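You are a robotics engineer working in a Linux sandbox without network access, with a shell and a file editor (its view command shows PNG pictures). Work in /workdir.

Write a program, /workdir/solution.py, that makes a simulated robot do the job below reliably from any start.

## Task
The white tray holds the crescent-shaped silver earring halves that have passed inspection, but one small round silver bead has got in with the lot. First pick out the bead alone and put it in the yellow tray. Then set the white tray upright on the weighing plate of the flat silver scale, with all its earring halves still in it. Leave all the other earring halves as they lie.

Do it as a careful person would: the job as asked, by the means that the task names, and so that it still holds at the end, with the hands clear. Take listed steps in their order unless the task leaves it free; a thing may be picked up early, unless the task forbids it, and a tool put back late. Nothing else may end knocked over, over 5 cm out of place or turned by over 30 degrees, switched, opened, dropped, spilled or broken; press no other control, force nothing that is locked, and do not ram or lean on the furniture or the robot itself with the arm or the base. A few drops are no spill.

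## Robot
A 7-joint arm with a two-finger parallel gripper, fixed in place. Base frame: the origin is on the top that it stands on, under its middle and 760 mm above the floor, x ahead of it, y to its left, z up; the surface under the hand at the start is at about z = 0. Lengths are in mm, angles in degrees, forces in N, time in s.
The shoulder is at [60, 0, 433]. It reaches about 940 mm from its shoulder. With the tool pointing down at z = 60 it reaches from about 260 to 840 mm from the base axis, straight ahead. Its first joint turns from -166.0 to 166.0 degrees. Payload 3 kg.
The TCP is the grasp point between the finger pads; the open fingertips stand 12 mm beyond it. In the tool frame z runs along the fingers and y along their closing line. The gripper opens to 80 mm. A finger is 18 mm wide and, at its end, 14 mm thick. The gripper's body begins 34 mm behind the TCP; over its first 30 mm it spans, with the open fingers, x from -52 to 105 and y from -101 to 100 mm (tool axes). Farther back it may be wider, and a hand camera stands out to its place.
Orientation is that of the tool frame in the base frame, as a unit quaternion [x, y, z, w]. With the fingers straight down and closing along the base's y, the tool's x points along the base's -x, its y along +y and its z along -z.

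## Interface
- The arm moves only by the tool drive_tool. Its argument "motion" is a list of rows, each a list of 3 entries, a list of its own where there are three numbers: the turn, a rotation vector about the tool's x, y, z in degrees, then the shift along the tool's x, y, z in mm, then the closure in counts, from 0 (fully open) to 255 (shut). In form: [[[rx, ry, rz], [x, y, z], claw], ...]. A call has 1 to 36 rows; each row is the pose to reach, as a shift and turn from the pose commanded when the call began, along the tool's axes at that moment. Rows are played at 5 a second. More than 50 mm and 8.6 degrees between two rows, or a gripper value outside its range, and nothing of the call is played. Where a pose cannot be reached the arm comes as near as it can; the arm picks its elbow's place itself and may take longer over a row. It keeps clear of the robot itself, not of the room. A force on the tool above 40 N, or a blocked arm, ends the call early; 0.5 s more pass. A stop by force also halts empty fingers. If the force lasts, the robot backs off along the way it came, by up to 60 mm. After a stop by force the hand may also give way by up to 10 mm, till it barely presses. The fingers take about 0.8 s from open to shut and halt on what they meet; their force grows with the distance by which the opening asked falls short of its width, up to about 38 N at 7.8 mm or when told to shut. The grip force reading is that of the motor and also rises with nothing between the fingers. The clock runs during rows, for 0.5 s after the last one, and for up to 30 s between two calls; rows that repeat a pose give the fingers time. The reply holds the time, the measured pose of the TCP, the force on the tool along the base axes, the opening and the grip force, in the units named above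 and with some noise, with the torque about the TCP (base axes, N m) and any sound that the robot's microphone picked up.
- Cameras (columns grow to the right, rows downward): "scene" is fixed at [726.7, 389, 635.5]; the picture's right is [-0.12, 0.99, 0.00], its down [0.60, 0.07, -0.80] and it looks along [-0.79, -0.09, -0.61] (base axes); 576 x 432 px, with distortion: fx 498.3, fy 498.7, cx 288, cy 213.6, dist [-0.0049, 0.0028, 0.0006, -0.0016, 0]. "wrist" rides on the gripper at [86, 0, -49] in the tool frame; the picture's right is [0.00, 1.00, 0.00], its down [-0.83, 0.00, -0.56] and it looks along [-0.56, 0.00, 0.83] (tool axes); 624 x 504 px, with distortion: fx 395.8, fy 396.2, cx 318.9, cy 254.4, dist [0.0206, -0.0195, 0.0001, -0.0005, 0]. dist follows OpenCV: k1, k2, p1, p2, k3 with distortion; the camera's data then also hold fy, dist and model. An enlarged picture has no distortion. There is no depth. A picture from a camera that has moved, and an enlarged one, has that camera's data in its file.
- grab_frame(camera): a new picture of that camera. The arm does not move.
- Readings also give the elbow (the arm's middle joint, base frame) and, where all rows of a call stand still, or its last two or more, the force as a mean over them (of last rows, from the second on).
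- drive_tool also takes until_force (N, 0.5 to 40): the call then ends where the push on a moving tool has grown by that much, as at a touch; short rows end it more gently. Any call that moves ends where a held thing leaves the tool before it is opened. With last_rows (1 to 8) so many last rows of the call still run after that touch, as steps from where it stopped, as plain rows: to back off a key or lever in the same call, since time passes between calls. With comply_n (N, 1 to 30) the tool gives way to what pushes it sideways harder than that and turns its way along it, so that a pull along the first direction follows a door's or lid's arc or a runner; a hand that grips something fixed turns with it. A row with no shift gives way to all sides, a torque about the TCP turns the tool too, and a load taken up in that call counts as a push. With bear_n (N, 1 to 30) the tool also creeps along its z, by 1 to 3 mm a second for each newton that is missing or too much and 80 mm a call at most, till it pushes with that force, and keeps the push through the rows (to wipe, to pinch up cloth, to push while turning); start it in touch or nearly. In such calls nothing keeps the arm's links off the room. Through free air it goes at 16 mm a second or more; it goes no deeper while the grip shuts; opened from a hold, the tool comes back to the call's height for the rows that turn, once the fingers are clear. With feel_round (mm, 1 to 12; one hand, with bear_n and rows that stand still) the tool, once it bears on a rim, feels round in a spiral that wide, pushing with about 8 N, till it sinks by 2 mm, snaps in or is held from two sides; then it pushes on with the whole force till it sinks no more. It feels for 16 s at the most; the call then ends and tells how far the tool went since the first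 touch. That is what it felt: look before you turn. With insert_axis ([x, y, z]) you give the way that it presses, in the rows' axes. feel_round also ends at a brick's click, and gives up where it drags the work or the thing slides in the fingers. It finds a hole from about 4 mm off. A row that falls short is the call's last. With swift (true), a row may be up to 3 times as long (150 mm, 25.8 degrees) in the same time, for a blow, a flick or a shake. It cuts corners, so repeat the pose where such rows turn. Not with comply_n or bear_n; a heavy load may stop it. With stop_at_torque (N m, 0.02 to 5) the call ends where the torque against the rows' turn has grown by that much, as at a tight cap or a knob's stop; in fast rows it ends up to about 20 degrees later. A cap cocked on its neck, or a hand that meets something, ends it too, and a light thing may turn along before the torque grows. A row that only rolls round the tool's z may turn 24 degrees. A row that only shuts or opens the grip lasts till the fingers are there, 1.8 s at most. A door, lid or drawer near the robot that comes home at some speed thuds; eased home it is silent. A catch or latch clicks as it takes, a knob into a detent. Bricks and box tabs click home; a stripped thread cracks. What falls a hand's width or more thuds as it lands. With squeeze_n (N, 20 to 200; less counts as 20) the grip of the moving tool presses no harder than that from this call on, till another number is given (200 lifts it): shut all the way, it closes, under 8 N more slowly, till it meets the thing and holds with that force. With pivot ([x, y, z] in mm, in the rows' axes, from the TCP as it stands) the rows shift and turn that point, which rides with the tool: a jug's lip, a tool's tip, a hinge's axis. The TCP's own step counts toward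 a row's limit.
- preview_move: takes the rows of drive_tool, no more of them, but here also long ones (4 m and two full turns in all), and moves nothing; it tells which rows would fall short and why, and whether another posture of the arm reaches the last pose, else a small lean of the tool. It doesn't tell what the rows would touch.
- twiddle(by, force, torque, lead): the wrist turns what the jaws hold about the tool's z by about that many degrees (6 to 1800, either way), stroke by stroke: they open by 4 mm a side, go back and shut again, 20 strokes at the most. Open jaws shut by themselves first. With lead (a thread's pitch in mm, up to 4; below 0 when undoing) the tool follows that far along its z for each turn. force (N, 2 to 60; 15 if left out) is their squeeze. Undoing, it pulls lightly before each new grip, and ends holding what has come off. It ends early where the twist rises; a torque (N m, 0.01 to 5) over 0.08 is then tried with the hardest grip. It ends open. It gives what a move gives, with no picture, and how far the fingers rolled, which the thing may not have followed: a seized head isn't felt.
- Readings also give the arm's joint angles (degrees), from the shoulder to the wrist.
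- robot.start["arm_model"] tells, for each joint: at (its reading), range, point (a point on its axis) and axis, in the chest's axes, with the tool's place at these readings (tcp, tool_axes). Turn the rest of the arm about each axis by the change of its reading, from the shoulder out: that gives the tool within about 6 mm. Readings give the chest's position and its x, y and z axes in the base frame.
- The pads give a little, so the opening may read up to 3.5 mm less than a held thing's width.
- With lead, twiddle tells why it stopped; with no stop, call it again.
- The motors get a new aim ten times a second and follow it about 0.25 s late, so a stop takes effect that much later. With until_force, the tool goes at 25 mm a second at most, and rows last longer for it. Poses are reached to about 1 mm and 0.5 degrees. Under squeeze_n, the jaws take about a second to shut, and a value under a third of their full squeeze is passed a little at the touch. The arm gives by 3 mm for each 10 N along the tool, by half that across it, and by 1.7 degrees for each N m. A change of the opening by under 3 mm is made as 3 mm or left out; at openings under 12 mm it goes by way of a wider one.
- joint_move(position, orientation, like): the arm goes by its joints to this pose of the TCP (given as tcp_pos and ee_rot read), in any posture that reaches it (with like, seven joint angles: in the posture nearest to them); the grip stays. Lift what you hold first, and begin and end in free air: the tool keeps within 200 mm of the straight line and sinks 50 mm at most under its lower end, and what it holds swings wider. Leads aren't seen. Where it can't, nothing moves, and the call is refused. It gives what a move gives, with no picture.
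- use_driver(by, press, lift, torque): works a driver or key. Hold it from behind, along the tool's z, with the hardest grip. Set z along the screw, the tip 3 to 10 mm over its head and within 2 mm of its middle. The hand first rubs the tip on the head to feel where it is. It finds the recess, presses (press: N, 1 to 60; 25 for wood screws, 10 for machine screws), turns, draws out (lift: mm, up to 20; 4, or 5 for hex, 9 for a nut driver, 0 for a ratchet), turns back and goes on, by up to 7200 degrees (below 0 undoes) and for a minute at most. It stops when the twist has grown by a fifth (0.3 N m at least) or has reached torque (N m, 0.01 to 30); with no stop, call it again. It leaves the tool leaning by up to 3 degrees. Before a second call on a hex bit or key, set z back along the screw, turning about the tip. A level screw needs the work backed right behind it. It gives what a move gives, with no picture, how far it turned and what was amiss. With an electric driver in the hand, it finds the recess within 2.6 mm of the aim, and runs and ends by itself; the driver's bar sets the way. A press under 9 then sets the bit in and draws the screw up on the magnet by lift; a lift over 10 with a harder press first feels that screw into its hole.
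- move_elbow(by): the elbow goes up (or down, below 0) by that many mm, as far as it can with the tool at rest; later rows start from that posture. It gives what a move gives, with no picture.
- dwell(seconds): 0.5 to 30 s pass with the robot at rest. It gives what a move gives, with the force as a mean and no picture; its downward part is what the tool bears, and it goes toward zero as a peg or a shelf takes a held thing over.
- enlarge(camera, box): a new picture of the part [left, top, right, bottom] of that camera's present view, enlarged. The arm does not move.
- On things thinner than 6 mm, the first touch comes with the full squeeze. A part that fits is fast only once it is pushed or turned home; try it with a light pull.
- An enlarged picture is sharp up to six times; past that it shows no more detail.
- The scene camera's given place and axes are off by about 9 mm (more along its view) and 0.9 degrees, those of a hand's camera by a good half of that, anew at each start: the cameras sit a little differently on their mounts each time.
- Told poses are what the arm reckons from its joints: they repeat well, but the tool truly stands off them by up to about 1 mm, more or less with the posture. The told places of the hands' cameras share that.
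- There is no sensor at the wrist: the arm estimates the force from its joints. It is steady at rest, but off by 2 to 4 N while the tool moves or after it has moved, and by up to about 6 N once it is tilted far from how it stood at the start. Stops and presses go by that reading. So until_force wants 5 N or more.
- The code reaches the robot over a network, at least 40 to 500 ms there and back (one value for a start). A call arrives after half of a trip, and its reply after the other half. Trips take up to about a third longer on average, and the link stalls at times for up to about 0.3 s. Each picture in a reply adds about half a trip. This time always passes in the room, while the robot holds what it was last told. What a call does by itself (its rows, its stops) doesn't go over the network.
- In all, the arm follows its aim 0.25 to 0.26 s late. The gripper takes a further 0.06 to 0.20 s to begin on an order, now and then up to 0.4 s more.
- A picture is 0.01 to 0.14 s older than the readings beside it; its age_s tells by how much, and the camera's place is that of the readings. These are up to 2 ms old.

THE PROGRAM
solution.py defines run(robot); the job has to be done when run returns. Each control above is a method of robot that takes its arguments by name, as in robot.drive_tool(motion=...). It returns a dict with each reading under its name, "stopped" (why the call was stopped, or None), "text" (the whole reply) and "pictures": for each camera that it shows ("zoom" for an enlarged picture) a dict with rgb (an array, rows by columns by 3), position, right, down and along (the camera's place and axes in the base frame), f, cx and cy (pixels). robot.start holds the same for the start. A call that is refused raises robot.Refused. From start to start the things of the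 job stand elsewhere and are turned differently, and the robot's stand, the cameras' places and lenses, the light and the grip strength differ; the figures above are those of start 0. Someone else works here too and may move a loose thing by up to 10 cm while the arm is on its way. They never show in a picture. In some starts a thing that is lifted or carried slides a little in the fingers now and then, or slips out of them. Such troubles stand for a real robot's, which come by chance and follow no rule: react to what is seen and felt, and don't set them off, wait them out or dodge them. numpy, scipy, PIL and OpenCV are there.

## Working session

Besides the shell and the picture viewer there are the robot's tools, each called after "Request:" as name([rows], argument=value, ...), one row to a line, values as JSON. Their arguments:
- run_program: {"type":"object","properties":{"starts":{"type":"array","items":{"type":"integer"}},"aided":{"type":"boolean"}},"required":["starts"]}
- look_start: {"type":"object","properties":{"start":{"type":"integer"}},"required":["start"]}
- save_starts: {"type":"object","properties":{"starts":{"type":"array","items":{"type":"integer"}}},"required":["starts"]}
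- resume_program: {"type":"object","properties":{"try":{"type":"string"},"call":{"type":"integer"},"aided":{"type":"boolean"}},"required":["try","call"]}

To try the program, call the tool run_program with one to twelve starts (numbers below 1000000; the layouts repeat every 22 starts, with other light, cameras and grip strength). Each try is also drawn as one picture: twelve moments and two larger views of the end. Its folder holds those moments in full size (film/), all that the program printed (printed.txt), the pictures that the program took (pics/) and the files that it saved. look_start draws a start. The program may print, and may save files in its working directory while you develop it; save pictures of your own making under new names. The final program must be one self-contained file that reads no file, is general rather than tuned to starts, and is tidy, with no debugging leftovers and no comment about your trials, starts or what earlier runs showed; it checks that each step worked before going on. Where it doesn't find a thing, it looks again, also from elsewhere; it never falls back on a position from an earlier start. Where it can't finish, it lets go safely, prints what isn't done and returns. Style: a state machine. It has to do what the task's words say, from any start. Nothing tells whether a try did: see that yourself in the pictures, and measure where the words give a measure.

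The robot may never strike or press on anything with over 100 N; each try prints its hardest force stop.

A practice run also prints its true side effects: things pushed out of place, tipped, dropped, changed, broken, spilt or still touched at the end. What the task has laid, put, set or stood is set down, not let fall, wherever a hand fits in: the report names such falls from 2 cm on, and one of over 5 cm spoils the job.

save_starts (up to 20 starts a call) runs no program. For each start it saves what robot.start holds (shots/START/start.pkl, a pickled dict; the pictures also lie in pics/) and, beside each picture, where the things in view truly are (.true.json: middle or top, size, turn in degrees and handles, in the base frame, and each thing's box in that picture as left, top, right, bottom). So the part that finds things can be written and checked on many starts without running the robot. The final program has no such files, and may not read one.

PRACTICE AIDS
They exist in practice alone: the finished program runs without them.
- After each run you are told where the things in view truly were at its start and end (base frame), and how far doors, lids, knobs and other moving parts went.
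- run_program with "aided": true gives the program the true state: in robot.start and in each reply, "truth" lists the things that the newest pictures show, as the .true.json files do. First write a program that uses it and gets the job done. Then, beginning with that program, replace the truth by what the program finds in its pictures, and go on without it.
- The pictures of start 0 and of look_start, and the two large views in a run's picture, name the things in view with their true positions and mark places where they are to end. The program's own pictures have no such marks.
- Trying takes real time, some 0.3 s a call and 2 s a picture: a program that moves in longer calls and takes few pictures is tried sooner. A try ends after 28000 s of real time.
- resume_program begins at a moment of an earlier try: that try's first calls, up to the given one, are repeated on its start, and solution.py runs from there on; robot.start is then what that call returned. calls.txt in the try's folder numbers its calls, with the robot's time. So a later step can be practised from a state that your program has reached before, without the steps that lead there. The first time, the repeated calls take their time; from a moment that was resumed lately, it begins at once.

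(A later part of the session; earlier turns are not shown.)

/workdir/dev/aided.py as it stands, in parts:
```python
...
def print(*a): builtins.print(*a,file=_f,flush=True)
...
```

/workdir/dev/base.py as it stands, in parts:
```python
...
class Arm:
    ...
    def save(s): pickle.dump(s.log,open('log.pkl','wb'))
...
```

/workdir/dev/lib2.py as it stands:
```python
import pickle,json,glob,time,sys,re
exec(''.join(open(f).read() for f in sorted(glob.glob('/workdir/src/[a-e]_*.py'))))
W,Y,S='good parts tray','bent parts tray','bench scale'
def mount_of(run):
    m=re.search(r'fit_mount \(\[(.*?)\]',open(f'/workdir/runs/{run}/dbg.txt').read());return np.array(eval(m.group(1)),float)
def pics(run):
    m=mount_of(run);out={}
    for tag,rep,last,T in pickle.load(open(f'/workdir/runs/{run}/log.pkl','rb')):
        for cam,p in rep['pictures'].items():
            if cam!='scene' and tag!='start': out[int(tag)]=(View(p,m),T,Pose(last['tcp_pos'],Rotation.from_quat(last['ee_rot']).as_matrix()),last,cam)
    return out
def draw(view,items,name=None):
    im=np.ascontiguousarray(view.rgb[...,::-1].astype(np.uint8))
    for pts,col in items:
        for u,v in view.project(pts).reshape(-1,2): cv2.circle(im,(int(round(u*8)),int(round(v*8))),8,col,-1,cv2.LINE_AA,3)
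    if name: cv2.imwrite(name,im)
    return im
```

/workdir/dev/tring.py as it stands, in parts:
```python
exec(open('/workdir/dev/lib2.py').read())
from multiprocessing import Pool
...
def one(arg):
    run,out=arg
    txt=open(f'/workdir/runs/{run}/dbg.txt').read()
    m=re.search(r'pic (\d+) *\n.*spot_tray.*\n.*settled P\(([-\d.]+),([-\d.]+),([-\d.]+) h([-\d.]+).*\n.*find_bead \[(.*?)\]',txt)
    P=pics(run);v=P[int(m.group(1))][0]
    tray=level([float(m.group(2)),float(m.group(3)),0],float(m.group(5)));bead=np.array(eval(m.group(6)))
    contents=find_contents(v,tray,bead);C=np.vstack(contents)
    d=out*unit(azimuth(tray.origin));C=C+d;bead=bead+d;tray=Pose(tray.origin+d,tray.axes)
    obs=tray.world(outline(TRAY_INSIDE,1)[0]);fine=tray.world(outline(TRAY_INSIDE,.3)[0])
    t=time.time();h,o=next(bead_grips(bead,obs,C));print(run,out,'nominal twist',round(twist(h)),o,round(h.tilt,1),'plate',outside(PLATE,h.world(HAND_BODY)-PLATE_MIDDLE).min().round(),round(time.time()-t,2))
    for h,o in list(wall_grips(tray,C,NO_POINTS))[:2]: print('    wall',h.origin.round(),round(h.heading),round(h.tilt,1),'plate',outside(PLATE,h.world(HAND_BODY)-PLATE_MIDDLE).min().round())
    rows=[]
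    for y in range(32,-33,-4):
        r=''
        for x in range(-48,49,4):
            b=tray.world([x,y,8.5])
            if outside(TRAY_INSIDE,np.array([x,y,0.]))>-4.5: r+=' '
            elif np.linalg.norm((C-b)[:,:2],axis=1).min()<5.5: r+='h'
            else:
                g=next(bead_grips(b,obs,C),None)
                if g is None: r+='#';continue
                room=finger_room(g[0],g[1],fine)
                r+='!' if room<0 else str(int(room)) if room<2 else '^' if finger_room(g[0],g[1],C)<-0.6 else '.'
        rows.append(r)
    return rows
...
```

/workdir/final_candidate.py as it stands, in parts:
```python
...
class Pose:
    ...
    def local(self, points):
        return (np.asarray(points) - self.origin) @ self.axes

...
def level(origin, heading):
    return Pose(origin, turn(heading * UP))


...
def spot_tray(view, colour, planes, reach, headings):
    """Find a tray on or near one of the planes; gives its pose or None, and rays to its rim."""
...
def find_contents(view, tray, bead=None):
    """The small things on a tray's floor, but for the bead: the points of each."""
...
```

View /tmp/m2.png

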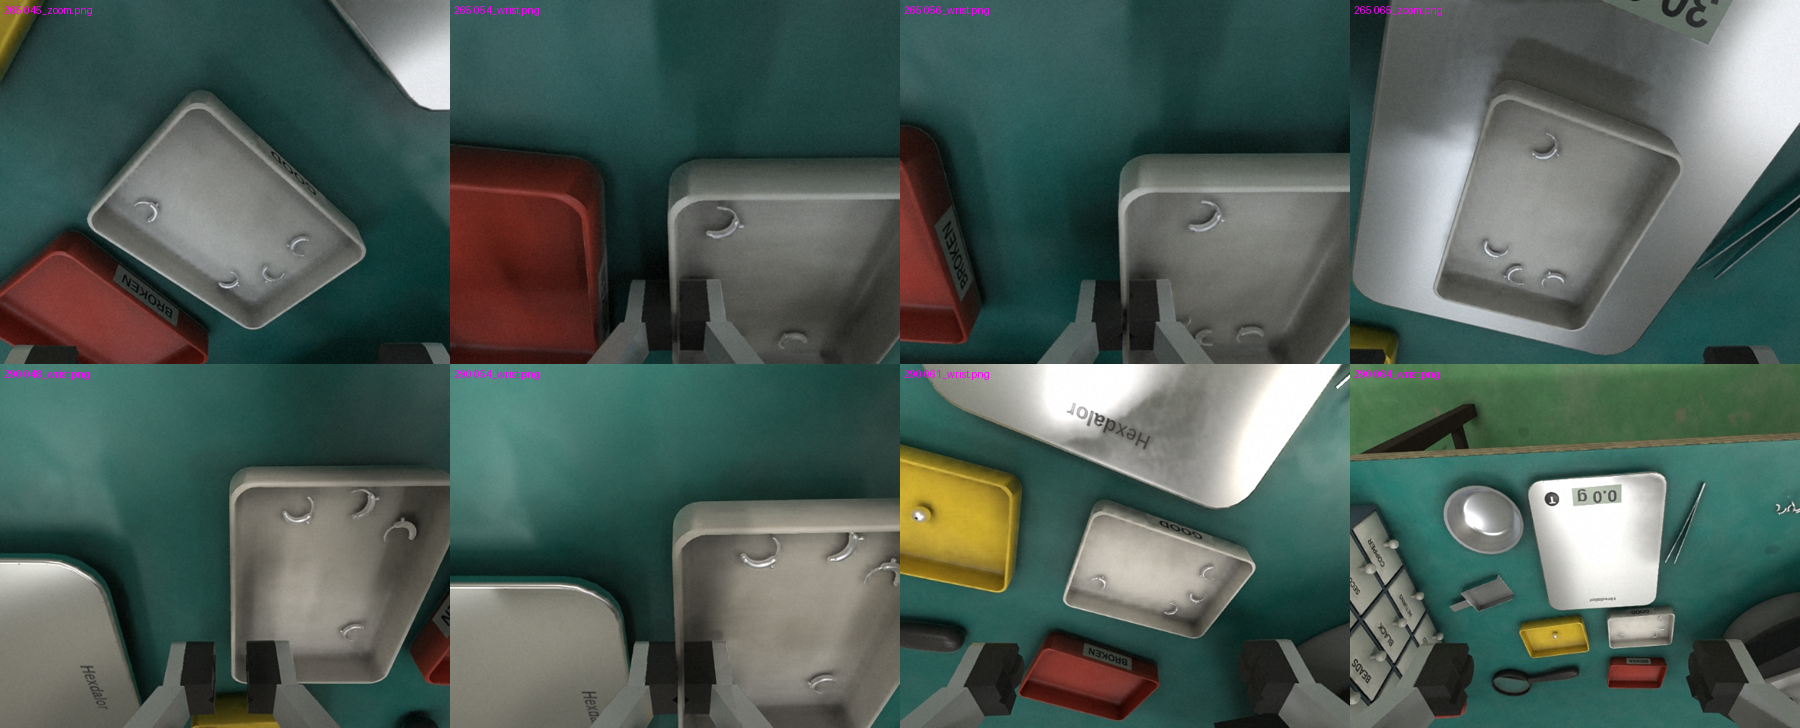

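```bash
cd /workdir; cat runs/051_start265/pics/054_wrist.json | head -c 600; echo; cat > /tmp/t4.py <<'EOF'
exec(open('/workdir/dev/lib2.py').read())
from multiprocessing import Pool
cv2.setNumThreads(1)
def one(run):
    try:
        txt=open(f'/workdir/runs/{run}/dbg.txt').read();P=pics(run)
    except Exception as e: return None
    L=[]
    for m in re.finditer(r'pic (\d+) *\n.*spot_tray.*\n.*settled P\(([-\d.]+),([-\d.]+),([-\d.]+) h([-\d.]+).*\n(?:.*(?:fit_scale|scale_still).*\n)*.*find_contents',txt):
        t=level([float(m.group(i)) for i in (2,3,4)],float(m.group(5)))
        L.append(np.array([t.local(c).mean(0)[:2] for c in find_contents(P[int(m.group(1))][0],t)]))
    if len(L)<2: return None
    a,b=L[0],L[-1]
    d=min(np.linalg.norm(a[:,None]-s*b[None],axis=-1).min(0).max() for s in (1,-1))
    return run,round(float(d),1),re.findall(r'hold P\([-\d.]+,[-\d.]+,([-\d.]+)',txt)
runs=[r.split('/')[-1] for r in sorted(glob.glob('/workdir/runs/0[345]*_start*'))]
with Pool(2) as p: out=[o for o in p.map(one,runs) if o]
print(len(out))
print('; '.join('%s %s %s'%(r.replace('_start',':'),d,'/'.join(h)) for r,d,h in out))
EOF
python3 /tmp/t4.py; python3 - <<'EOF'
from PIL import Image
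o=Image.new('RGB',(1248,1008))
for i,f in enumerate(['265/pics/054','265/pics/056','290/pics/052','290/pics/054']): o.paste(Image.open(f'/workdir/runs/051_start{f}_wrist.png').convert('RGB').resize((624,504)),(624*(i%2),504*(i//2)))
o.save('/tmp/m2.png')
EOF
```

```text
{"position": [20.2, 399.1, 66.7], "right": [0.9987, 0.0511, 0.0006], "down": [0.0418, -0.8249, 0.5638], "along": [0.0293, -0.563, -0.8259], "f": 395.8, "cx": 318.9, "cy": 254.4, "fy": 396.2, "dist": [0.0206, -0.0195, 0.0001, -0.0005, 0], "model": "radial", "age_s": 0.101}
53
041:198 2.2 17.1; 041:199 1.9 18.0; 041:200 0.7 17.9; 041:201 0.6 17.4; 041:202 1.1 18.2; 041:203 1.1 17.6; 041:204 1.4 17.9; 041:205 1.7 18.0; 041:206 0.8 17.7; 041:207 1.5 17.9; 042:199 2.6 17.4; 042:208 0.7 18.0; 042:209 1.5 18.2; 042:210 1.4 17.9; 042:211 1.8 19.5; 042:212 0.6 17.5; 042:220 1.4 17.2; 042:221 3.4 17.7; 042:224 0.5 17.6; 042:242 1.7 17.5; 043:213 1.3 17.7; 043:214 1.2 17.9; 043:215 4.6 26.6/17.1; 043:216 0.6 18.1; 043:217 1.6 17.9; 043:218 1.0 18.8; 043:219 1.5 17.1; 043:222 1.2 18.1; 043:223 1.2 17.8; 043:243 2.7 17.5; 043:246 2.7 17.6; 043:268 2.9 18.2; 044:204 0.6 18.1; 044:208 2.2 20.0; 044:211 1.2 18.3; 044:213 1.4 18.2; 044:246 2.4 20.3; 047:198 0.9 ; 047:204 0.5 17.1; 047:220 0.8 ; 047:221 2.0 17.2; 047:224 1.7 18.1; 047:243 1.7 17.2; 047:268 2.2 17.4; 048:198 4.7 18.3; 048:220 10.5 17.3; 048:224 1.7 17.9; 049:213 1.5 18.0; 049:220 7.1 ; 049:242 2.1 17.3; 050:214 1.8 18.0; 050:221 3.2 17.4; 050:246 1.9 19.1
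```

View /tmp/m2.png

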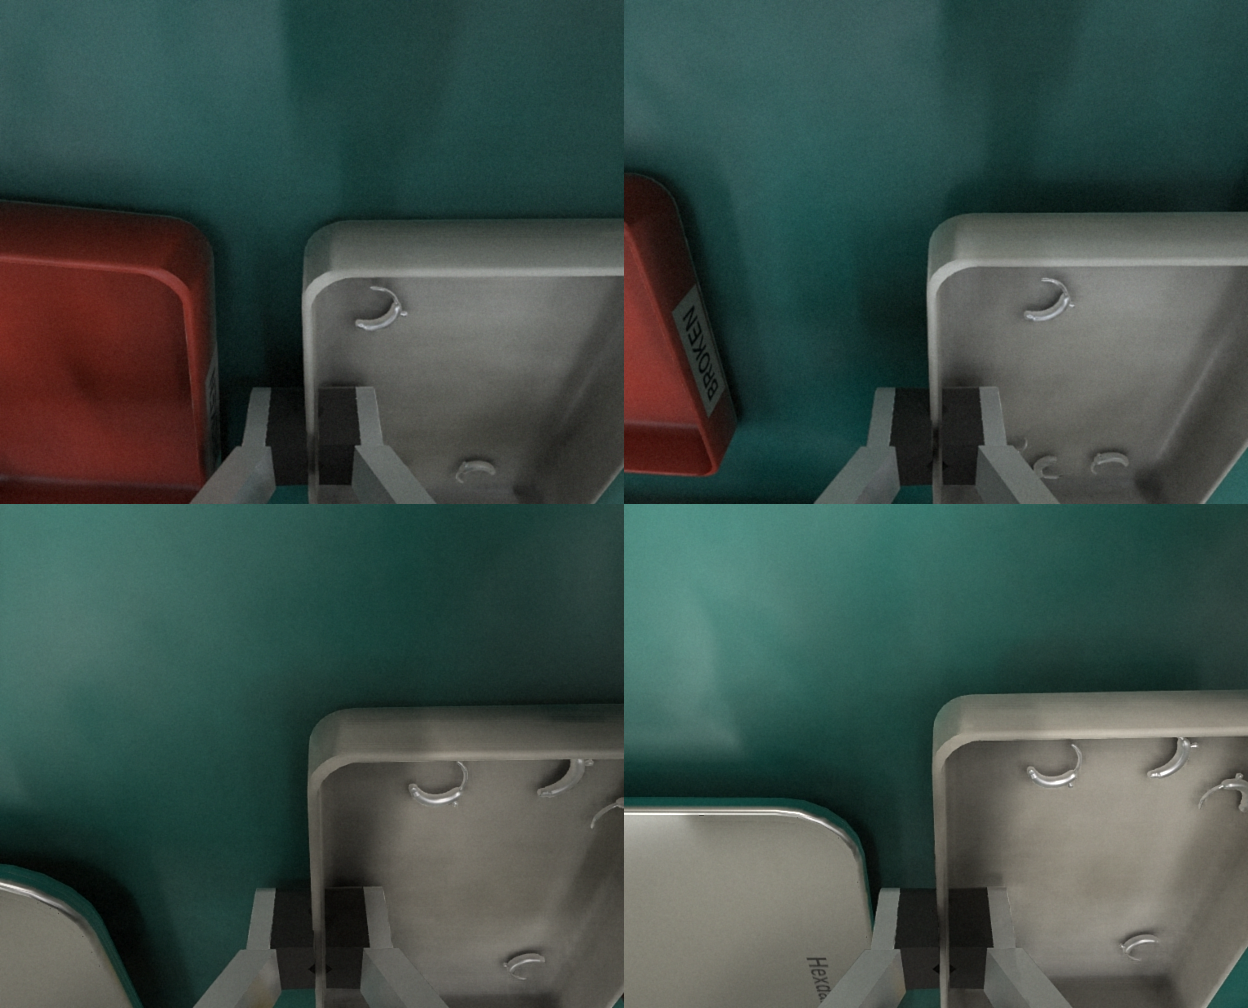

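Request:
run_program(starts=[234,235,236,237,238,239,240,241,286,287,312,244])

```text
start 234: the program ran to its end; ended at 70 s after 54 calls; force stops 0; side effects: none; picture: runs/052_start234/film.png
truly, at the start (base frame, mm): silver bead middle [304.0, 216.0, 9.0], turned 45.0 degrees; bent parts tray middle [389.0, 304.0, 10.0], turned 43.0 degrees; good parts tray middle [304.0, 212.0, 10.0], turned 48.0 degrees; bench scale pan top [482.0, 132.0, 18.0], turned 47.0 degrees; bench scale middle [495.0, 120.0, 9.0], turned 47.0 degrees; parts shovel middle [572.0, 318.0, 7.0], turned -23.0 degrees; steel weighing dish middle [640.0, 180.0, 15.0], turned 45.0 degrees; bench scale tare button middle [595.0, 102.0, 19.0], slid to -0.0 (shut 0.0, open 2.0); bent drawer middle [702.0, 419.0, 178.0], slid to 0.0 (shut 0.0, open 105.0); rose drawer middle [769.0, 351.0, 178.0], slid to 0.0 (shut 0.0, open 105.0); beads drawer middle [702.0, 419.0, 126.0], slid to 0.0 (shut 0.0, open 105.0); recast drawer middle [635.0, 486.0, 178.0], slid to 0.0 (shut 0.0, open 105.0); ring blank middle [763.0, 353.0, 117.0], turned -175.0 degrees; rings drawer middle [769.0, 351.0, 126.0], slid to 0.0 (shut 0.0, open 105.0); samples drawer middle [635.0, 486.0, 126.0], slid to 0.0 (shut 0.0, open 105.0); small parts chest middle [704.0, 421.0, 108.0], turned -45.0 degrees
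truly, at the end (base frame, mm): silver bead middle [389.0, 303.0, 9.0], turned 45.0 degrees; bent parts tray middle [389.0, 304.0, 10.0], turned 43.0 degrees; good parts tray middle [485.0, 132.0, 28.0], turned 47.0 degrees; bench scale pan top [482.0, 132.0, 18.0], turned 47.0 degrees; bench scale tare button middle [595.0, 102.0, 19.0], slid to -0.0 (shut 0.0, open 2.0); steel weighing dish middle [640.0, 180.0, 15.0], turned 45.0 degrees; set-aside earring half middle [468.0, 95.0, 23.0], turned 44.0 degrees; bench scale middle [495.0, 120.0, 9.0], turned 47.0 degrees; set-aside earring half middle [489.0, 173.0, 23.0], turned -96.0 degrees; set-aside earring half middle [450.0, 110.0, 23.0], turned 114.0 degrees; set-aside earring half middle [444.0, 133.0, 23.0], turned -166.0 degrees; rose drawer middle [769.0, 351.0, 178.0], slid to 0.0 (shut 0.0, open 105.0); tweezers leaf middle [439.0, 12.0, 4.0], turned to -0.0 degrees (shut 0.0, open 6.0); steel tweezers middle [430.0, 15.0, 4.0], turned 123.0 degrees; rings drawer middle [769.0, 351.0, 126.0], slid to 0.0 (shut 0.0, open 105.0); bent drawer middle [702.0, 419.0, 178.0], slid to 0.0 (shut 0.0, open 105.0)
truly, parts that move: bench scale tare button slides from 0 (shut) to 2 (open) mm: -0 at the start, -0 to -0 on the way, -0 at the end; bent drawer slides from 0 (shut) to 105 (open) mm: 0 at the start, 0 to 0 on the way, 0 at the end; rose drawer slides from 0 (shut) to 105 (open) mm: 0 at the start, 0 to 0 on the way, 0 at the end; beads drawer slides from 0 (shut) to 105 (open) mm: 0 at the start, 0 to 0 on the way, 0 at the end; recast drawer slides from 0 (shut) to 105 (open) mm: 0 at the start, 0 to 0 on the way, 0 at the end; rings drawer slides from 0 (shut) to 105 (open) mm: 0 at the start, 0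 to 0 on the way, 0 at the end; samples drawer slides from 0 (shut) to 105 (open) mm: 0 at the start, 0 to 0 on the way, 0 at the end; tweezers leaf turns from 0 (shut) to 6 (open) degrees: -0 at the start, -0 to -0 on the way, -0 at the end
Done.

start 235: the program ran to its end; ended at 71 s after 56 calls; force stops 0; side effects: none; picture: runs/052_start235/film.png
truly, at the start (base frame, mm): silver bead middle [269.0, 181.0, 9.0], turned 45.0 degrees; bent parts tray middle [354.0, 269.0, 10.0], turned 43.0 degrees; good parts tray middle [269.0, 177.0, 10.0], turned 48.0 degrees; bench scale pan top [446.0, 97.0, 18.0], turned 47.0 degrees; recast drawer middle [599.0, 451.0, 178.0], slid to 0.0 (shut 0.0, open 105.0); bent drawer middle [666.0, 383.0, 178.0], slid to 0.0 (shut 0.0, open 105.0); samples drawer middle [599.0, 451.0, 126.0], slid to 0.0 (shut 0.0, open 105.0); beads drawer middle [666.0, 383.0, 126.0], slid to 0.0 (shut 0.0, open 105.0); gold drawer middle [599.0, 451.0, 74.0], slid to 0.0 (shut 0.0, open 105.0); small parts chest middle [669.0, 386.0, 108.0], turned -45.0 degrees; rose drawer middle [734.0, 316.0, 178.0], slid to 0.0 (shut 0.0, open 105.0); parts shovel middle [536.0, 283.0, 7.0], turned -23.0 degrees; black drawer middle [666.0, 383.0, 74.0], slid to 0.0 (shut 0.0, open 105.0); rings drawer middle [734.0, 316.0, 126.0], slid to 0.0 (shut 0.0, open 105.0); lid middle [484.0, 548.0, 51.0], turned 49.0 degrees; magnifying glass middle [329.0, 407.0, 9.0], turned 60.0 degrees
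truly, at the end (base frame, mm): silver bead middle [353.0, 269.0, 9.0], turned 45.0 degrees; bent parts tray middle [354.0, 269.0, 10.0], turned 43.0 degrees; good parts tray middle [447.0, 97.0, 28.0], turned 47.0 degrees; bench scale pan top [446.0, 97.0, 18.0], turned 47.0 degrees; bench scale tare button middle [560.0, 66.0, 19.0], slid to -0.0 (shut 0.0, open 2.0); steel weighing dish middle [605.0, 145.0, 15.0], turned 45.0 degrees; set-aside earring half middle [431.0, 60.0, 23.0], turned 44.0 degrees; bench scale middle [460.0, 85.0, 9.0], turned 47.0 degrees; set-aside earring half middle [452.0, 138.0, 23.0], turned -96.0 degrees; set-aside earring half middle [413.0, 75.0, 23.0], turned 114.0 degrees; set-aside earring half middle [407.0, 98.0, 23.0], turned -166.0 degrees; tweezers leaf middle [404.0, -23.0, 4.0], turned to -0.0 degrees (shut 0.0, open 6.0); steel tweezers middle [394.0, -20.0, 4.0], turned 123.0 degrees; rose drawer middle [734.0, 316.0, 178.0], slid to 0.0 (shut 0.0, open 105.0); rings drawer middle [734.0, 316.0, 126.0], slid to 0.0 (shut 0.0, open 105.0); parts shovel middle [536.0, 283.0, 7.0], turned -23.0 degrees
truly, parts that move: recast drawer slides from 0 (shut) to 105 (open) mm: 0 at the start, 0 to 0 on the way, 0 at the end; bent drawer slides from 0 (shut) to 105 (open) mm: 0 at the start, 0 to 0 on the way, 0 at the end; samples drawer slides from 0 (shut) to 105 (open) mm: 0 at the start, 0 to 0 on the way, 0 at the end; beads drawer slides from 0 (shut) to 105 (open) mm: 0 at the start, 0 to 0 on the way, 0 at the end; gold drawer slides from 0 (shut) to 105 (open) mm: 0 at the start, 0 to 0 on the way, 0 at the end; rose drawer slides from 0 (shut) to 105 (open) mm: 0 at the start, 0 to 0 on the way, 0 at the end;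 black drawer slides from 0 (shut) to 105 (open) mm: 0 at the start, 0 to 0 on the way, 0 at the end; rings drawer slides from 0 (shut) to 105 (open) mm: 0 at the start, 0 to 0 on the way, 0 at the end
Done.

start 236: the program ran to its end; ended at 82 s after 54 calls; force stops 0; side effects: none; picture: runs/052_start236/film.png
truly, at the start (base frame, mm): silver bead middle [304.0, 216.0, 9.0], turned 45.0 degrees; bent parts tray middle [389.0, 304.0, 10.0], turned 43.0 degrees; good parts tray middle [304.0, 212.0, 10.0], turned 48.0 degrees; bench scale pan top [482.0, 132.0, 18.0], turned 47.0 degrees; broken parts tray middle [230.0, 286.0, 10.0], turned 41.0 degrees; magnifying glass middle [364.0, 442.0, 9.0], turned 60.0 degrees; set-aside earring half middle [308.0, 253.0, 5.0], turned -95.0 degrees; set-aside earring half middle [263.0, 213.0, 5.0], turned -165.0 degrees; set-aside earring half middle [270.0, 189.0, 5.0], turned 115.0 degrees; set-aside earring half middle [289.0, 175.0, 5.0], turned 45.0 degrees; lid middle [520.0, 583.0, 51.0], turned 49.0 degrees; recast drawer middle [634.0, 486.0, 178.0], slid to 0.0 (shut 0.0, open 105.0); parts shovel middle [572.0, 318.0, 7.0], turned -23.0 degrees; packing box middle [520.0, 583.0, 26.0], turned 49.0 degrees; samples drawer middle [634.0, 486.0, 126.0], slid to 0.0 (shut 0.0, open 105.0); bench scale middle [495.0, 120.0, 9.0], turned 47.0 degrees
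truly, at the end (base frame, mm): silver bead middle [389.0, 303.0, 9.0], turned 46.0 degrees; bent parts tray middle [389.0, 304.0, 10.0], turned 43.0 degrees; good parts tray middle [483.0, 132.0, 28.0], turned 47.0 degrees; bench scale pan top [482.0, 132.0, 18.0], turned 47.0 degrees; bench scale tare button middle [595.0, 102.0, 19.0], slid to -0.0 (shut 0.0, open 2.0); steel weighing dish middle [640.0, 180.0, 15.0], turned 45.0 degrees; set-aside earring half middle [467.0, 96.0, 23.0], turned 44.0 degrees; bench scale middle [495.0, 120.0, 9.0], turned 47.0 degrees; set-aside earring half middle [487.0, 173.0, 23.0], turned -96.0 degrees; set-aside earring half middle [448.0, 110.0, 23.0], turned 114.0 degrees; set-aside earring half middle [442.0, 134.0, 23.0], turned -166.0 degrees; tweezers leaf middle [439.0, 12.0, 4.0], turned to -0.0 degrees (shut 0.0, open 6.0); steel tweezers middle [430.0, 15.0, 4.0], turned 123.0 degrees; bent drawer middle [702.0, 419.0, 178.0], slid to 0.0 (shut 0.0, open 105.0); parts shovel middle [572.0, 318.0, 7.0], turned -23.0 degrees; seconds drawer middle [769.0, 352.0, 74.0], slid to 0.0 (shut 0.0, open 105.0)
truly, parts that move: recast drawer slides from 0 (shut) to 105 (open) mm: 0 at the start, 0 to 0 on the way, 0 at the end; samples drawer slides from 0 (shut) to 105 (open) mm: 0 at the start, 0 to 0 on the way, 0 at the end; bent drawer slides from 0 (shut) to 105 (open) mm: 0 at the start, 0 to 0 on the way, 0 at the end; gold drawer slides from 0 (shut) to 105 (open) mm: 0 at the start, 0 to 0 on the way, 0 at the end; tweezers leaf turns from 0 (shut) to 6 (open) degrees: -0 at the start, -0 to -0 on the way, -0 at the end; bench scale tare button slides from 0 (shut) to 2 (open) mm: -0 at the start, -0 to -0 on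 the way, -0 at the end; seconds drawer slides from 0 (shut) to 105 (open) mm: 0 at the start, 0 to 0 on the way, 0 at the end; copper drawer slides from 0 (shut) to 105 (open) mm: 0 at the start, 0 to 0 on the way, 0 at the end
Done.

start 237: the program ran to its end; ended at 67 s after 54 calls; force stops 0; side effects: none; picture: runs/052_start237/film.png
truly, at the start (base frame, mm): silver bead middle [269.0, 181.0, 9.0], turned 45.0 degrees; bent parts tray middle [354.0, 269.0, 10.0], turned 43.0 degrees; good parts tray middle [269.0, 177.0, 10.0], turned 48.0 degrees; bench scale pan top [446.0, 97.0, 18.0], turned 47.0 degrees; bench scale tare button middle [560.0, 66.0, 19.0], slid to -0.0 (shut 0.0, open 2.0); bench scale middle [460.0, 85.0, 9.0], turned 47.0 degrees; tweezers leaf middle [404.0, -23.0, 4.0], turned to -0.0 degrees (shut 0.0, open 6.0); steel tweezers middle [394.0, -20.0, 4.0], turned 123.0 degrees; steel weighing dish middle [605.0, 145.0, 15.0], turned 45.0 degrees; parts shovel middle [536.0, 283.0, 7.0], turned -23.0 degrees; rose drawer middle [734.0, 316.0, 178.0], slid to 0.0 (shut 0.0, open 105.0); rings drawer middle [734.0, 316.0, 126.0], slid to 0.0 (shut 0.0, open 105.0)
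truly, at the end (base frame, mm): silver bead middle [353.0, 269.0, 9.0], turned 43.0 degrees; bent parts tray middle [354.0, 269.0, 10.0], turned 43.0 degrees; good parts tray middle [447.0, 97.0, 28.0], turned 47.0 degrees; bench scale pan top [446.0, 97.0, 18.0], turned 47.0 degrees; bench scale tare button middle [560.0, 66.0, 19.0], slid to -0.0 (shut 0.0, open 2.0); steel weighing dish middle [605.0, 145.0, 15.0], turned 45.0 degrees; set-aside earring half middle [430.0, 61.0, 23.0], turned 44.0 degrees; bench scale middle [460.0, 85.0, 9.0], turned 47.0 degrees; set-aside earring half middle [451.0, 138.0, 23.0], turned -96.0 degrees; set-aside earring half middle [412.0, 75.0, 23.0], turned 114.0 degrees; set-aside earring half middle [406.0, 99.0, 23.0], turned -166.0 degrees; tweezers leaf middle [404.0, -23.0, 4.0], turned to -0.0 degrees (shut 0.0, open 6.0); steel tweezers middle [394.0, -20.0, 4.0], turned 123.0 degrees; parts shovel middle [536.0, 283.0, 7.0], turned -23.0 degrees; seconds drawer middle [734.0, 316.0, 74.0], slid to 0.0 (shut 0.0, open 105.0); rejected broken earring half middle [329.0, -116.0, 1.0], turned -115.0 degrees
truly, parts that move: bench scale tare button slides from 0 (shut) to 2 (open) mm: -0 at the start, -0 to -0 on the way, -0 at the end; tweezers leaf turns from 0 (shut) to 6 (open) degrees: -0 at the start, -0 to -0 on the way, -0 at the end; rose drawer slides from 0 (shut) to 105 (open) mm: 0 at the start, 0 to 0 on the way, 0 at the end; rings drawer slides from 0 (shut) to 105 (open) mm: 0 at the start, 0 to 0 on the way, 0 at the end; seconds drawer slides from 0 (shut) to 105 (open) mm: 0 at the start, 0 to 0 on the way, 0 at the end; copper drawer slides from 0 (shut) to 105 (open) mm: 0 at the start, 0 to 0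 on the way, 0 at the end; returns drawer slides from 0 (shut) to 105 (open) mm: 0 at the start, 0 to 0 on the way, 0 at the end
Done.

start 238: the program ran to its end; ended at 69 s after 53 calls; force stops 0; side effects: none; picture: runs/052_start238/film.png
truly, at the start (base frame, mm): silver bead middle [304.0, 216.0, 9.0], turned 45.0 degrees; bent parts tray middle [389.0, 304.0, 10.0], turned 43.0 degrees; good parts tray middle [304.0, 212.0, 10.0], turned 48.0 degrees; bench scale pan top [482.0, 132.0, 18.0], turned 47.0 degrees; bench scale middle [495.0, 120.0, 9.0], turned 47.0 degrees; bench scale tare button middle [595.0, 102.0, 19.0], slid to -0.0 (shut 0.0, open 2.0); steel weighing dish middle [640.0, 180.0, 15.0], turned 45.0 degrees; tweezers leaf middle [439.0, 12.0, 4.0], turned to -0.0 degrees (shut 0.0, open 6.0); steel tweezers middle [430.0, 15.0, 4.0], turned 123.0 degrees; parts shovel middle [572.0, 318.0, 7.0], turned -23.0 degrees; bent drawer middle [702.0, 419.0, 178.0], slid to 0.0 (shut 0.0, open 105.0); rose drawer middle [769.0, 351.0, 178.0], slid to 0.0 (shut 0.0, open 105.0); silver bead middle [694.0, 411.0, 121.0], turned 45.0 degrees; set-aside earring half middle [289.0, 175.0, 5.0], turned 45.0 degrees; set-aside earring half middle [308.0, 253.0, 5.0], turned -95.0 degrees; recast drawer middle [635.0, 486.0, 178.0], slid to 0.0 (shut 0.0, open 105.0)
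truly, at the end (base frame, mm): silver bead middle [389.0, 303.0, 9.0], turned 46.0 degrees; bent parts tray middle [389.0, 304.0, 10.0], turned 43.0 degrees; good parts tray middle [483.0, 132.0, 28.0], turned 47.0 degrees; bench scale pan top [482.0, 132.0, 18.0], turned 47.0 degrees; bench scale tare button middle [595.0, 102.0, 19.0], slid to -0.0 (shut 0.0, open 2.0); steel weighing dish middle [640.0, 180.0, 15.0], turned 45.0 degrees; set-aside earring half middle [467.0, 96.0, 23.0], turned 44.0 degrees; bench scale middle [495.0, 120.0, 9.0], turned 47.0 degrees; set-aside earring half middle [487.0, 173.0, 23.0], turned -96.0 degrees; set-aside earring half middle [448.0, 110.0, 23.0], turned 114.0 degrees; set-aside earring half middle [442.0, 134.0, 23.0], turned -166.0 degrees; rose drawer middle [769.0, 351.0, 178.0], slid to 0.0 (shut 0.0, open 105.0); tweezers leaf middle [439.0, 12.0, 4.0], turned to -0.0 degrees (shut 0.0, open 6.0); steel tweezers middle [430.0, 15.0, 4.0], turned 123.0 degrees; rings drawer middle [769.0, 351.0, 126.0], slid to 0.0 (shut 0.0, open 105.0); bent drawer middle [702.0, 419.0, 178.0], slid to 0.0 (shut 0.0, open 105.0)
truly, parts that move: bench scale tare button slides from 0 (shut) to 2 (open) mm: -0 at the start, -0 to -0 on the way, -0 at the end; tweezers leaf turns from 0 (shut) to 6 (open) degrees: -0 at the start, -0 to -0 on the way, -0 at the end; bent drawer slides from 0 (shut) to 105 (open) mm: 0 at the start, 0 to 0 on the way, 0 at the end; rose drawer slides from 0 (shut) to 105 (open) mm: 0 at the start, 0 to 0 on the way, 0 at the end; recast drawer slides from 0 (shut) to 105 (open) mm: 0 at the start, 0 to 0 on the way, 0 at the end; samples drawer slides from 0 (shut) to 105 (open) mm: 0 at the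 start, 0 to 0 on the way, 0 at the end; beads drawer slides from 0 (shut) to 105 (open) mm: 0 at the start, 0 to 0 on the way, 0 at the end; gold drawer slides from 0 (shut) to 105 (open) mm: 0 at the start, 0 to 0 on the way, 0 at the end
Done.

start 239: the program ran to its end; ended at 105 s after 58 calls; force stops 0; side effects: none; picture: runs/052_start239/film.png
truly, at the start (base frame, mm): silver bead middle [269.0, 181.0, 9.0], turned 45.0 degrees; bent parts tray middle [354.0, 269.0, 10.0], turned 43.0 degrees; good parts tray middle [269.0, 177.0, 10.0], turned 48.0 degrees; bench scale pan top [446.0, 97.0, 18.0], turned 47.0 degrees; recast drawer middle [599.0, 451.0, 178.0], slid to 0.0 (shut 0.0, open 105.0); sample earring half middle [568.0, 443.0, 117.0], turned -135.0 degrees; bent earring half middle [669.0, 364.0, 169.0], turned -104.0 degrees; bent drawer middle [666.0, 383.0, 178.0], slid to 0.0 (shut 0.0, open 105.0); samples drawer middle [599.0, 451.0, 126.0], slid to 0.0 (shut 0.0, open 105.0); silver bead middle [654.0, 348.0, 121.0], turned 45.0 degrees; beads drawer middle [666.0, 383.0, 126.0], slid to 0.0 (shut 0.0, open 105.0); small parts chest middle [669.0, 386.0, 108.0], turned -45.0 degrees; rose drawer middle [734.0, 316.0, 178.0], slid to 0.0 (shut 0.0, open 105.0); gold drawer middle [599.0, 451.0, 74.0], slid to 0.0 (shut 0.0, open 105.0); parts shovel middle [536.0, 283.0, 7.0], turned -23.0 degrees; black drawer middle [666.0, 383.0, 74.0], slid to 0.0 (shut 0.0, open 105.0)
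truly, at the end (base frame, mm): silver bead middle [352.0, 268.0, 9.0], turned 45.0 degrees; bent parts tray middle [354.0, 269.0, 10.0], turned 43.0 degrees; good parts tray middle [447.0, 97.0, 28.0], turned 47.0 degrees; bench scale pan top [446.0, 97.0, 18.0], turned 47.0 degrees; bench scale tare button middle [560.0, 66.0, 19.0], slid to -0.0 (shut 0.0, open 2.0); steel weighing dish middle [605.0, 145.0, 15.0], turned 45.0 degrees; set-aside earring half middle [431.0, 60.0, 23.0], turned 44.0 degrees; bench scale middle [460.0, 85.0, 9.0], turned 47.0 degrees; set-aside earring half middle [451.0, 138.0, 23.0], turned -96.0 degrees; set-aside earring half middle [412.0, 75.0, 23.0], turned 114.0 degrees; set-aside earring half middle [406.0, 98.0, 23.0], turned -166.0 degrees; tweezers leaf middle [404.0, -23.0, 4.0], turned to -0.0 degrees (shut 0.0, open 6.0); steel tweezers middle [394.0, -20.0, 4.0], turned 123.0 degrees; rose drawer middle [734.0, 316.0, 178.0], slid to 0.0 (shut 0.0, open 105.0); rings drawer middle [734.0, 316.0, 126.0], slid to 0.0 (shut 0.0, open 105.0); parts shovel middle [536.0, 283.0, 7.0], turned -23.0 degrees
truly, parts that move: recast drawer slides from 0 (shut) to 105 (open) mm: 0 at the start, 0 to 0 on the way, 0 at the end; bent drawer slides from 0 (shut) to 105 (open) mm: 0 at the start, 0 to 0 on the way, 0 at the end; samples drawer slides from 0 (shut) to 105 (open) mm: 0 at the start, 0 to 0 on the way, 0 at the end; beads drawer slides from 0 (shut) to 105 (open) mm: 0 at the start, 0 to 0 on the way, 0 at the end; rose drawer slides from 0 (shut) to 105 (open) mm: 0 at the start, 0 to 0 on the way, 0 at the end; gold drawer slides from 0 (shut) to 105 (open) mm: 0 at the start, 0 to 0 on the way, 0 at the end;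 black drawer slides from 0 (shut) to 105 (open) mm: 0 at the start, 0 to 0 on the way, 0 at the end; bench scale tare button slides from 0 (shut) to 2 (open) mm: -0 at the start, -0 to -0 on the way, -0 at the end
Done.

start 240: the program ran to its end; ended at 91 s after 63 calls; force stops 0; side effects: none; picture: runs/052_start240/film.png
truly, at the start (base frame, mm): silver bead middle [304.0, 216.0, 9.0], turned 45.0 degrees; bent parts tray middle [389.0, 304.0, 10.0], turned 43.0 degrees; good parts tray middle [304.0, 212.0, 10.0], turned 48.0 degrees; bench scale pan top [482.0, 132.0, 18.0], turned 47.0 degrees; parts shovel middle [572.0, 318.0, 7.0], turned -23.0 degrees; bench scale middle [495.0, 120.0, 9.0], turned 47.0 degrees; recast drawer middle [635.0, 486.0, 178.0], slid to 0.0 (shut 0.0, open 105.0); bent drawer middle [702.0, 419.0, 178.0], slid to 0.0 (shut 0.0, open 105.0); magnifying glass middle [364.0, 442.0, 9.0], turned 60.0 degrees; samples drawer middle [635.0, 486.0, 126.0], slid to 0.0 (shut 0.0, open 105.0); set-aside earring half middle [270.0, 189.0, 5.0], turned 115.0 degrees; beads drawer middle [702.0, 419.0, 126.0], slid to 0.0 (shut 0.0, open 105.0); steel weighing dish middle [640.0, 180.0, 15.0], turned 45.0 degrees; broken parts tray middle [230.0, 286.0, 10.0], turned 41.0 degrees; bench scale tare button middle [595.0, 102.0, 19.0], slid to -0.0 (shut 0.0, open 2.0); gold drawer middle [635.0, 486.0, 74.0], slid to 0.0 (shut 0.0, open 105.0)
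truly, at the end (base frame, mm): silver bead middle [388.0, 304.0, 9.0], turned 27.0 degrees; bent parts tray middle [389.0, 304.0, 10.0], turned 43.0 degrees; good parts tray middle [483.0, 133.0, 28.0], turned 47.0 degrees; bench scale pan top [482.0, 132.0, 18.0], turned 47.0 degrees; bench scale tare button middle [595.0, 102.0, 19.0], slid to -0.0 (shut 0.0, open 2.0); steel weighing dish middle [640.0, 180.0, 15.0], turned 45.0 degrees; set-aside earring half middle [467.0, 96.0, 23.0], turned 44.0 degrees; bench scale middle [495.0, 120.0, 9.0], turned 47.0 degrees; set-aside earring half middle [487.0, 174.0, 23.0], turned -96.0 degrees; set-aside earring half middle [449.0, 110.0, 23.0], turned 114.0 degrees; set-aside earring half middle [442.0, 134.0, 23.0], turned -165.0 degrees; tweezers leaf middle [439.0, 12.0, 4.0], turned to -0.0 degrees (shut 0.0, open 6.0); steel tweezers middle [430.0, 15.0, 4.0], turned 123.0 degrees; parts shovel middle [572.0, 318.0, 7.0], turned -23.0 degrees; seconds drawer middle [769.0, 351.0, 74.0], slid to 0.0 (shut 0.0, open 105.0); rejected broken earring half middle [364.0, -81.0, 1.0], turned -115.0 degrees
truly, parts that move: recast drawer slides from 0 (shut) to 105 (open) mm: 0 at the start, 0 to 0 on the way, 0 at the end; bent drawer slides from 0 (shut) to 105 (open) mm: 0 at the start, 0 to 0 on the way, 0 at the end; samples drawer slides from 0 (shut) to 105 (open) mm: 0 at the start, 0 to 0 on the way, 0 at the end; beads drawer slides from 0 (shut) to 105 (open) mm: 0 at the start, 0 to 0 on the way, 0 at the end; bench scale tare button slides from 0 (shut) to 2 (open) mm: -0 at the start, -0 to -0 on the way, -0 at the end; gold drawer slides from 0 (shut) to 105 (open) mm: 0 at the start, 0 to 0 on the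 way, 0 at the end; rings drawer slides from 0 (shut) to 105 (open) mm: 0 at the start, 0 to 0 on the way, 0 at the end; tweezers leaf turns from 0 (shut) to 6 (open) degrees: -0 at the start, -0 to -0 on the way, -0 at the end
Done.

start 241: the program ran to its end; ended at 79 s after 54 calls; force stops 0; side effects: none; picture: runs/052_start241/film.png
truly, at the start (base frame, mm): silver bead middle [304.0, 216.0, 9.0], turned 45.0 degrees; bent parts tray middle [389.0, 304.0, 10.0], turned 43.0 degrees; good parts tray middle [304.0, 212.0, 10.0], turned 48.0 degrees; bench scale pan top [482.0, 132.0, 18.0], turned 47.0 degrees; bench scale middle [495.0, 120.0, 9.0], turned 47.0 degrees; bench scale tare button middle [595.0, 102.0, 19.0], slid to -0.0 (shut 0.0, open 2.0); tweezers leaf middle [439.0, 12.0, 4.0], turned to -0.0 degrees (shut 0.0, open 6.0); steel tweezers middle [430.0, 15.0, 4.0], turned 123.0 degrees; steel weighing dish middle [640.0, 180.0, 15.0], turned 45.0 degrees; parts shovel middle [572.0, 318.0, 7.0], turned -23.0 degrees; rose drawer middle [769.0, 351.0, 178.0], slid to 0.0 (shut 0.0, open 105.0); set-aside earring half middle [289.0, 175.0, 5.0], turned 45.0 degrees; set-aside earring half middle [270.0, 189.0, 5.0], turned 115.0 degrees; rings drawer middle [769.0, 351.0, 126.0], slid to 0.0 (shut 0.0, open 105.0); ring blank middle [763.0, 353.0, 117.0], turned -175.0 degrees; beads drawer middle [702.0, 419.0, 126.0], slid to 0.0 (shut 0.0, open 105.0)
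truly, at the end (base frame, mm): silver bead middle [389.0, 304.0, 9.0], turned 45.0 degrees; bent parts tray middle [389.0, 304.0, 10.0], turned 43.0 degrees; good parts tray middle [483.0, 133.0, 28.0], turned 47.0 degrees; bench scale pan top [482.0, 132.0, 18.0], turned 47.0 degrees; bench scale tare button middle [595.0, 102.0, 19.0], slid to -0.0 (shut 0.0, open 2.0); steel weighing dish middle [640.0, 180.0, 15.0], turned 45.0 degrees; set-aside earring half middle [467.0, 96.0, 23.0], turned 44.0 degrees; bench scale middle [495.0, 120.0, 9.0], turned 47.0 degrees; set-aside earring half middle [487.0, 174.0, 23.0], turned -96.0 degrees; set-aside earring half middle [448.0, 111.0, 23.0], turned 114.0 degrees; set-aside earring half middle [442.0, 134.0, 23.0], turned -166.0 degrees; rose drawer middle [769.0, 351.0, 178.0], slid to 0.0 (shut 0.0, open 105.0); tweezers leaf middle [439.0, 12.0, 4.0], turned to -0.0 degrees (shut 0.0, open 6.0); steel tweezers middle [430.0, 15.0, 4.0], turned 123.0 degrees; rings drawer middle [769.0, 351.0, 126.0], slid to 0.0 (shut 0.0, open 105.0); parts shovel middle [572.0, 318.0, 7.0], turned -23.0 degrees
truly, parts that move: bench scale tare button slides from 0 (shut) to 2 (open) mm: -0 at the start, -0 to -0 on the way, -0 at the end; tweezers leaf turns from 0 (shut) to 6 (open) degrees: -0 at the start, -0 to -0 on the way, -0 at the end; rose drawer slides from 0 (shut) to 105 (open) mm: 0 at the start, 0 to 0 on the way, 0 at the end; rings drawer slides from 0 (shut) to 105 (open) mm: 0 at the start, 0 to 0 on the way, 0 at the end; beads drawer slides from 0 (shut) to 105 (open) mm: 0 at the start, 0 to 0 on the way, 0 at the end; plated drawer slides from 0 (shut) to 105 (open) mm: 0 at the start, 0 to 0 on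 the way, 0 at the end; black drawer slides from 0 (shut) to 105 (open) mm: 0 at the start, 0 to 0 on the way, 0 at the end; seconds drawer slides from 0 (shut) to 105 (open) mm: 0 at the start, 0 to 0 on the way, 0 at the end
Done.

start 286: the program ran to its end; ended at 75 s after 57 calls; force stops 0; side effects: none; picture: runs/052_start286/film.png
truly, at the start (base frame, mm): silver bead middle [62.0, 318.0, 9.0], turned 90.0 degrees; bent parts tray middle [83.0, 460.0, 10.0], turned 94.0 degrees; good parts tray middle [65.0, 315.0, 10.0], turned 93.0 degrees; bench scale pan top [247.0, 384.0, 18.0], turned 92.0 degrees; bench scale tare button middle [349.0, 443.0, 19.0], slid to -0.0 (shut 0.0, open 2.0); bench scale middle [265.0, 385.0, 9.0], turned 92.0 degrees; tweezers leaf middle [302.0, 269.0, 4.0], turned to -0.0 degrees (shut 0.0, open 6.0); steel tweezers middle [293.0, 264.0, 4.0], turned 168.0 degrees; steel weighing dish middle [325.0, 530.0, 15.0], turned 90.0 degrees; rejected broken earring half middle [315.0, 150.0, 1.0], turned -70.0 degrees; rejected broken earring half middle [308.0, 142.0, 1.0], turned -140.0 degrees; rejected broken earring half middle [313.0, 135.0, 1.0], turned 90.0 degrees; rejected broken earring half middle [318.0, 132.0, 2.0], turned 137.0 degrees; rejected broken earring half middle [311.0, 124.0, 1.0], turned -170.0 degrees; rejected broken earring half middle [307.0, 119.0, 2.0], turned 13.0 degrees; parts shovel middle [179.0, 579.0, 7.0], turned 22.0 degrees
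truly, at the end (base frame, mm): silver bead middle [83.0, 461.0, 9.0], turned 85.0 degrees; bent parts tray middle [83.0, 460.0, 10.0], turned 94.0 degrees; good parts tray middle [246.0, 387.0, 28.0], turned 2.0 degrees; bench scale pan top [247.0, 384.0, 18.0], turned 92.0 degrees; bench scale tare button middle [349.0, 443.0, 19.0], slid to -0.0 (shut 0.0, open 2.0); set-aside earring half middle [278.0, 413.0, 23.0], turned -140.0 degrees; steel weighing dish middle [325.0, 530.0, 15.0], turned 90.0 degrees; bench scale middle [265.0, 385.0, 9.0], turned 92.0 degrees; set-aside earring half middle [218.0, 416.0, 23.0], turned 149.0 degrees; set-aside earring half middle [206.0, 395.0, 23.0], turned 69.0 degrees; set-aside earring half middle [209.0, 372.0, 23.0], turned -1.0 degrees; tweezers leaf middle [302.0, 269.0, 4.0], turned to -0.0 degrees (shut 0.0, open 6.0); steel tweezers middle [293.0, 264.0, 4.0], turned 168.0 degrees; parts shovel middle [179.0, 579.0, 7.0], turned 22.0 degrees; seconds drawer middle [295.0, 742.0, 74.0], slid to 0.0 (shut 0.0, open 105.0); small parts chest middle [200.0, 746.0, 108.0], turned 0.0 degrees
truly, parts that move: bench scale tare button slides from 0 (shut) to 2 (open) mm: -0 at the start, -0 to -0 on the way, -0 at the end; tweezers leaf turns from 0 (shut) to 6 (open) degrees: -0 at the start, -0 to -0 on the way, -0 at the end; bent drawer slides from 0 (shut) to 105 (open) mm: 0 at the start, 0 to 0 on the way, 0 at the end; recast drawer slides from 0 (shut) to 105 (open) mm: 0 at the start, 0 to 0 on the way, 0 at the end; beads drawer slides from 0 (shut) to 105 (open) mm: 0 at the start, 0 to 0 on the way, 0 at the end; samples drawer slides from 0 (shut) to 105 (open) mm: 0 at the start, 0 to 0 on the way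, 0 at the end; black drawer slides from 0 (shut) to 105 (open) mm: 0 at the start, 0 to 0 on the way, 0 at the end; gold drawer slides from 0 (shut) to 105 (open) mm: 0 at the start, 0 to 0 on the way, 0 at the end
Done.

start 287: the program ran to its end; ended at 75 s after 55 calls; force stops 0; side effects: none; picture: runs/052_start287/film.png
truly, at the start (base frame, mm): silver bead middle [62.0, 318.0, 9.0], turned 90.0 degrees; bent parts tray middle [68.0, 484.0, 10.0], turned -85.0 degrees; good parts tray middle [65.0, 315.0, 10.0], turned 93.0 degrees; bench scale pan top [247.0, 384.0, 18.0], turned 92.0 degrees; recast drawer middle [105.0, 742.0, 178.0], slid to 0.0 (shut 0.0, open 105.0); bent drawer middle [200.0, 742.0, 178.0], slid to 0.0 (shut 0.0, open 105.0); samples drawer middle [105.0, 742.0, 126.0], slid to 0.0 (shut 0.0, open 105.0); beads drawer middle [200.0, 742.0, 126.0], slid to 0.0 (shut 0.0, open 105.0); rose drawer middle [295.0, 742.0, 178.0], slid to 0.0 (shut 0.0, open 105.0); parts shovel middle [179.0, 579.0, 7.0], turned 22.0 degrees; small parts chest middle [200.0, 746.0, 108.0], turned 0.0 degrees; gold drawer middle [105.0, 742.0, 74.0], slid to 0.0 (shut 0.0, open 105.0); black drawer middle [200.0, 742.0, 74.0], slid to 0.0 (shut 0.0, open 105.0); rings drawer middle [295.0, 742.0, 126.0], slid to 0.0 (shut 0.0, open 105.0); plated drawer middle [105.0, 742.0, 22.0], slid to 0.0 (shut 0.0, open 105.0); steel weighing dish middle [325.0, 530.0, 15.0], turned 90.0 degrees
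truly, at the end (base frame, mm): silver bead middle [68.0, 483.0, 9.0], turned 74.0 degrees; bent parts tray middle [68.0, 484.0, 10.0], turned -85.0 degrees; good parts tray middle [249.0, 386.0, 28.0], turned 2.0 degrees; bench scale pan top [247.0, 384.0, 18.0], turned 92.0 degrees; bench scale tare button middle [349.0, 443.0, 19.0], slid to -0.0 (shut 0.0, open 2.0); set-aside earring half middle [281.0, 412.0, 23.0], turned -141.0 degrees; steel weighing dish middle [325.0, 530.0, 15.0], turned 90.0 degrees; bench scale middle [265.0, 385.0, 9.0], turned 92.0 degrees; set-aside earring half middle [221.0, 415.0, 23.0], turned 149.0 degrees; set-aside earring half middle [209.0, 394.0, 23.0], turned 69.0 degrees; set-aside earring half middle [212.0, 371.0, 23.0], turned -1.0 degrees; tweezers leaf middle [302.0, 269.0, 4.0], turned to -0.0 degrees (shut 0.0, open 6.0); steel tweezers middle [293.0, 264.0, 4.0], turned 168.0 degrees; parts shovel middle [179.0, 579.0, 7.0], turned 22.0 degrees; seconds drawer middle [295.0, 742.0, 74.0], slid to 0.0 (shut 0.0, open 105.0); beads drawer middle [200.0, 742.0, 126.0], slid to 0.0 (shut 0.0, open 105.0)
truly, parts that move: recast drawer slides from 0 (shut) to 105 (open) mm: 0 at the start, 0 to 0 on the way, 0 at the end; bent drawer slides from 0 (shut) to 105 (open) mm: 0 at the start, 0 to 0 on the way, 0 at the end; samples drawer slides from 0 (shut) to 105 (open) mm: 0 at the start, 0 to 0 on the way, 0 at the end; beads drawer slides from 0 (shut) to 105 (open) mm: 0 at the start, 0 to 0 on the way, 0 at the end; rose drawer slides from 0 (shut) to 105 (open) mm: 0 at the start, 0 to 0 on the way, 0 at the end; gold drawer slides from 0 (shut) to 105 (open) mm: 0 at the start, 0 to 0 on the way, 0 at the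 end; black drawer slides from 0 (shut) to 105 (open) mm: 0 at the start, 0 to 0 on the way, 0 at the end; rings drawer slides from 0 (shut) to 105 (open) mm: 0 at the start, 0 to 0 on the way, 0 at the end
Done.

start 312: the program ran to its end; ended at 71 s after 56 calls; force stops 0; side effects: none; picture: runs/052_start312/film.png
truly, at the start (base frame, mm): silver bead middle [181.0, -198.0, 9.0], turned -45.0 degrees; bent parts tray middle [273.0, -314.0, 10.0], turned 143.0 degrees; good parts tray middle [177.0, -198.0, 10.0], turned -42.0 degrees; bench scale pan top [97.0, -376.0, 18.0], turned -43.0 degrees; bent drawer middle [384.0, -595.0, 178.0], slid to 0.0 (shut 0.0, open 105.0); rose drawer middle [317.0, -663.0, 178.0], slid to 0.0 (shut 0.0, open 105.0); ring blank middle [283.0, -655.0, 117.0], turned 25.0 degrees; recast drawer middle [451.0, -528.0, 178.0], slid to 0.0 (shut 0.0, open 105.0); beads drawer middle [384.0, -595.0, 126.0], slid to 0.0 (shut 0.0, open 105.0); rings drawer middle [317.0, -663.0, 126.0], slid to 0.0 (shut 0.0, open 105.0); steel weighing dish middle [145.0, -534.0, 15.0], turned -45.0 degrees; parts shovel middle [283.0, -466.0, 7.0], turned -113.0 degrees; bench scale tare button middle [67.0, -489.0, 19.0], slid to -0.0 (shut 0.0, open 2.0); bench scale middle [85.0, -389.0, 9.0], turned -43.0 degrees; small parts chest middle [386.0, -598.0, 108.0], turned -135.0 degrees; samples drawer middle [451.0, -528.0, 126.0], slid to 0.0 (shut 0.0, open 105.0)
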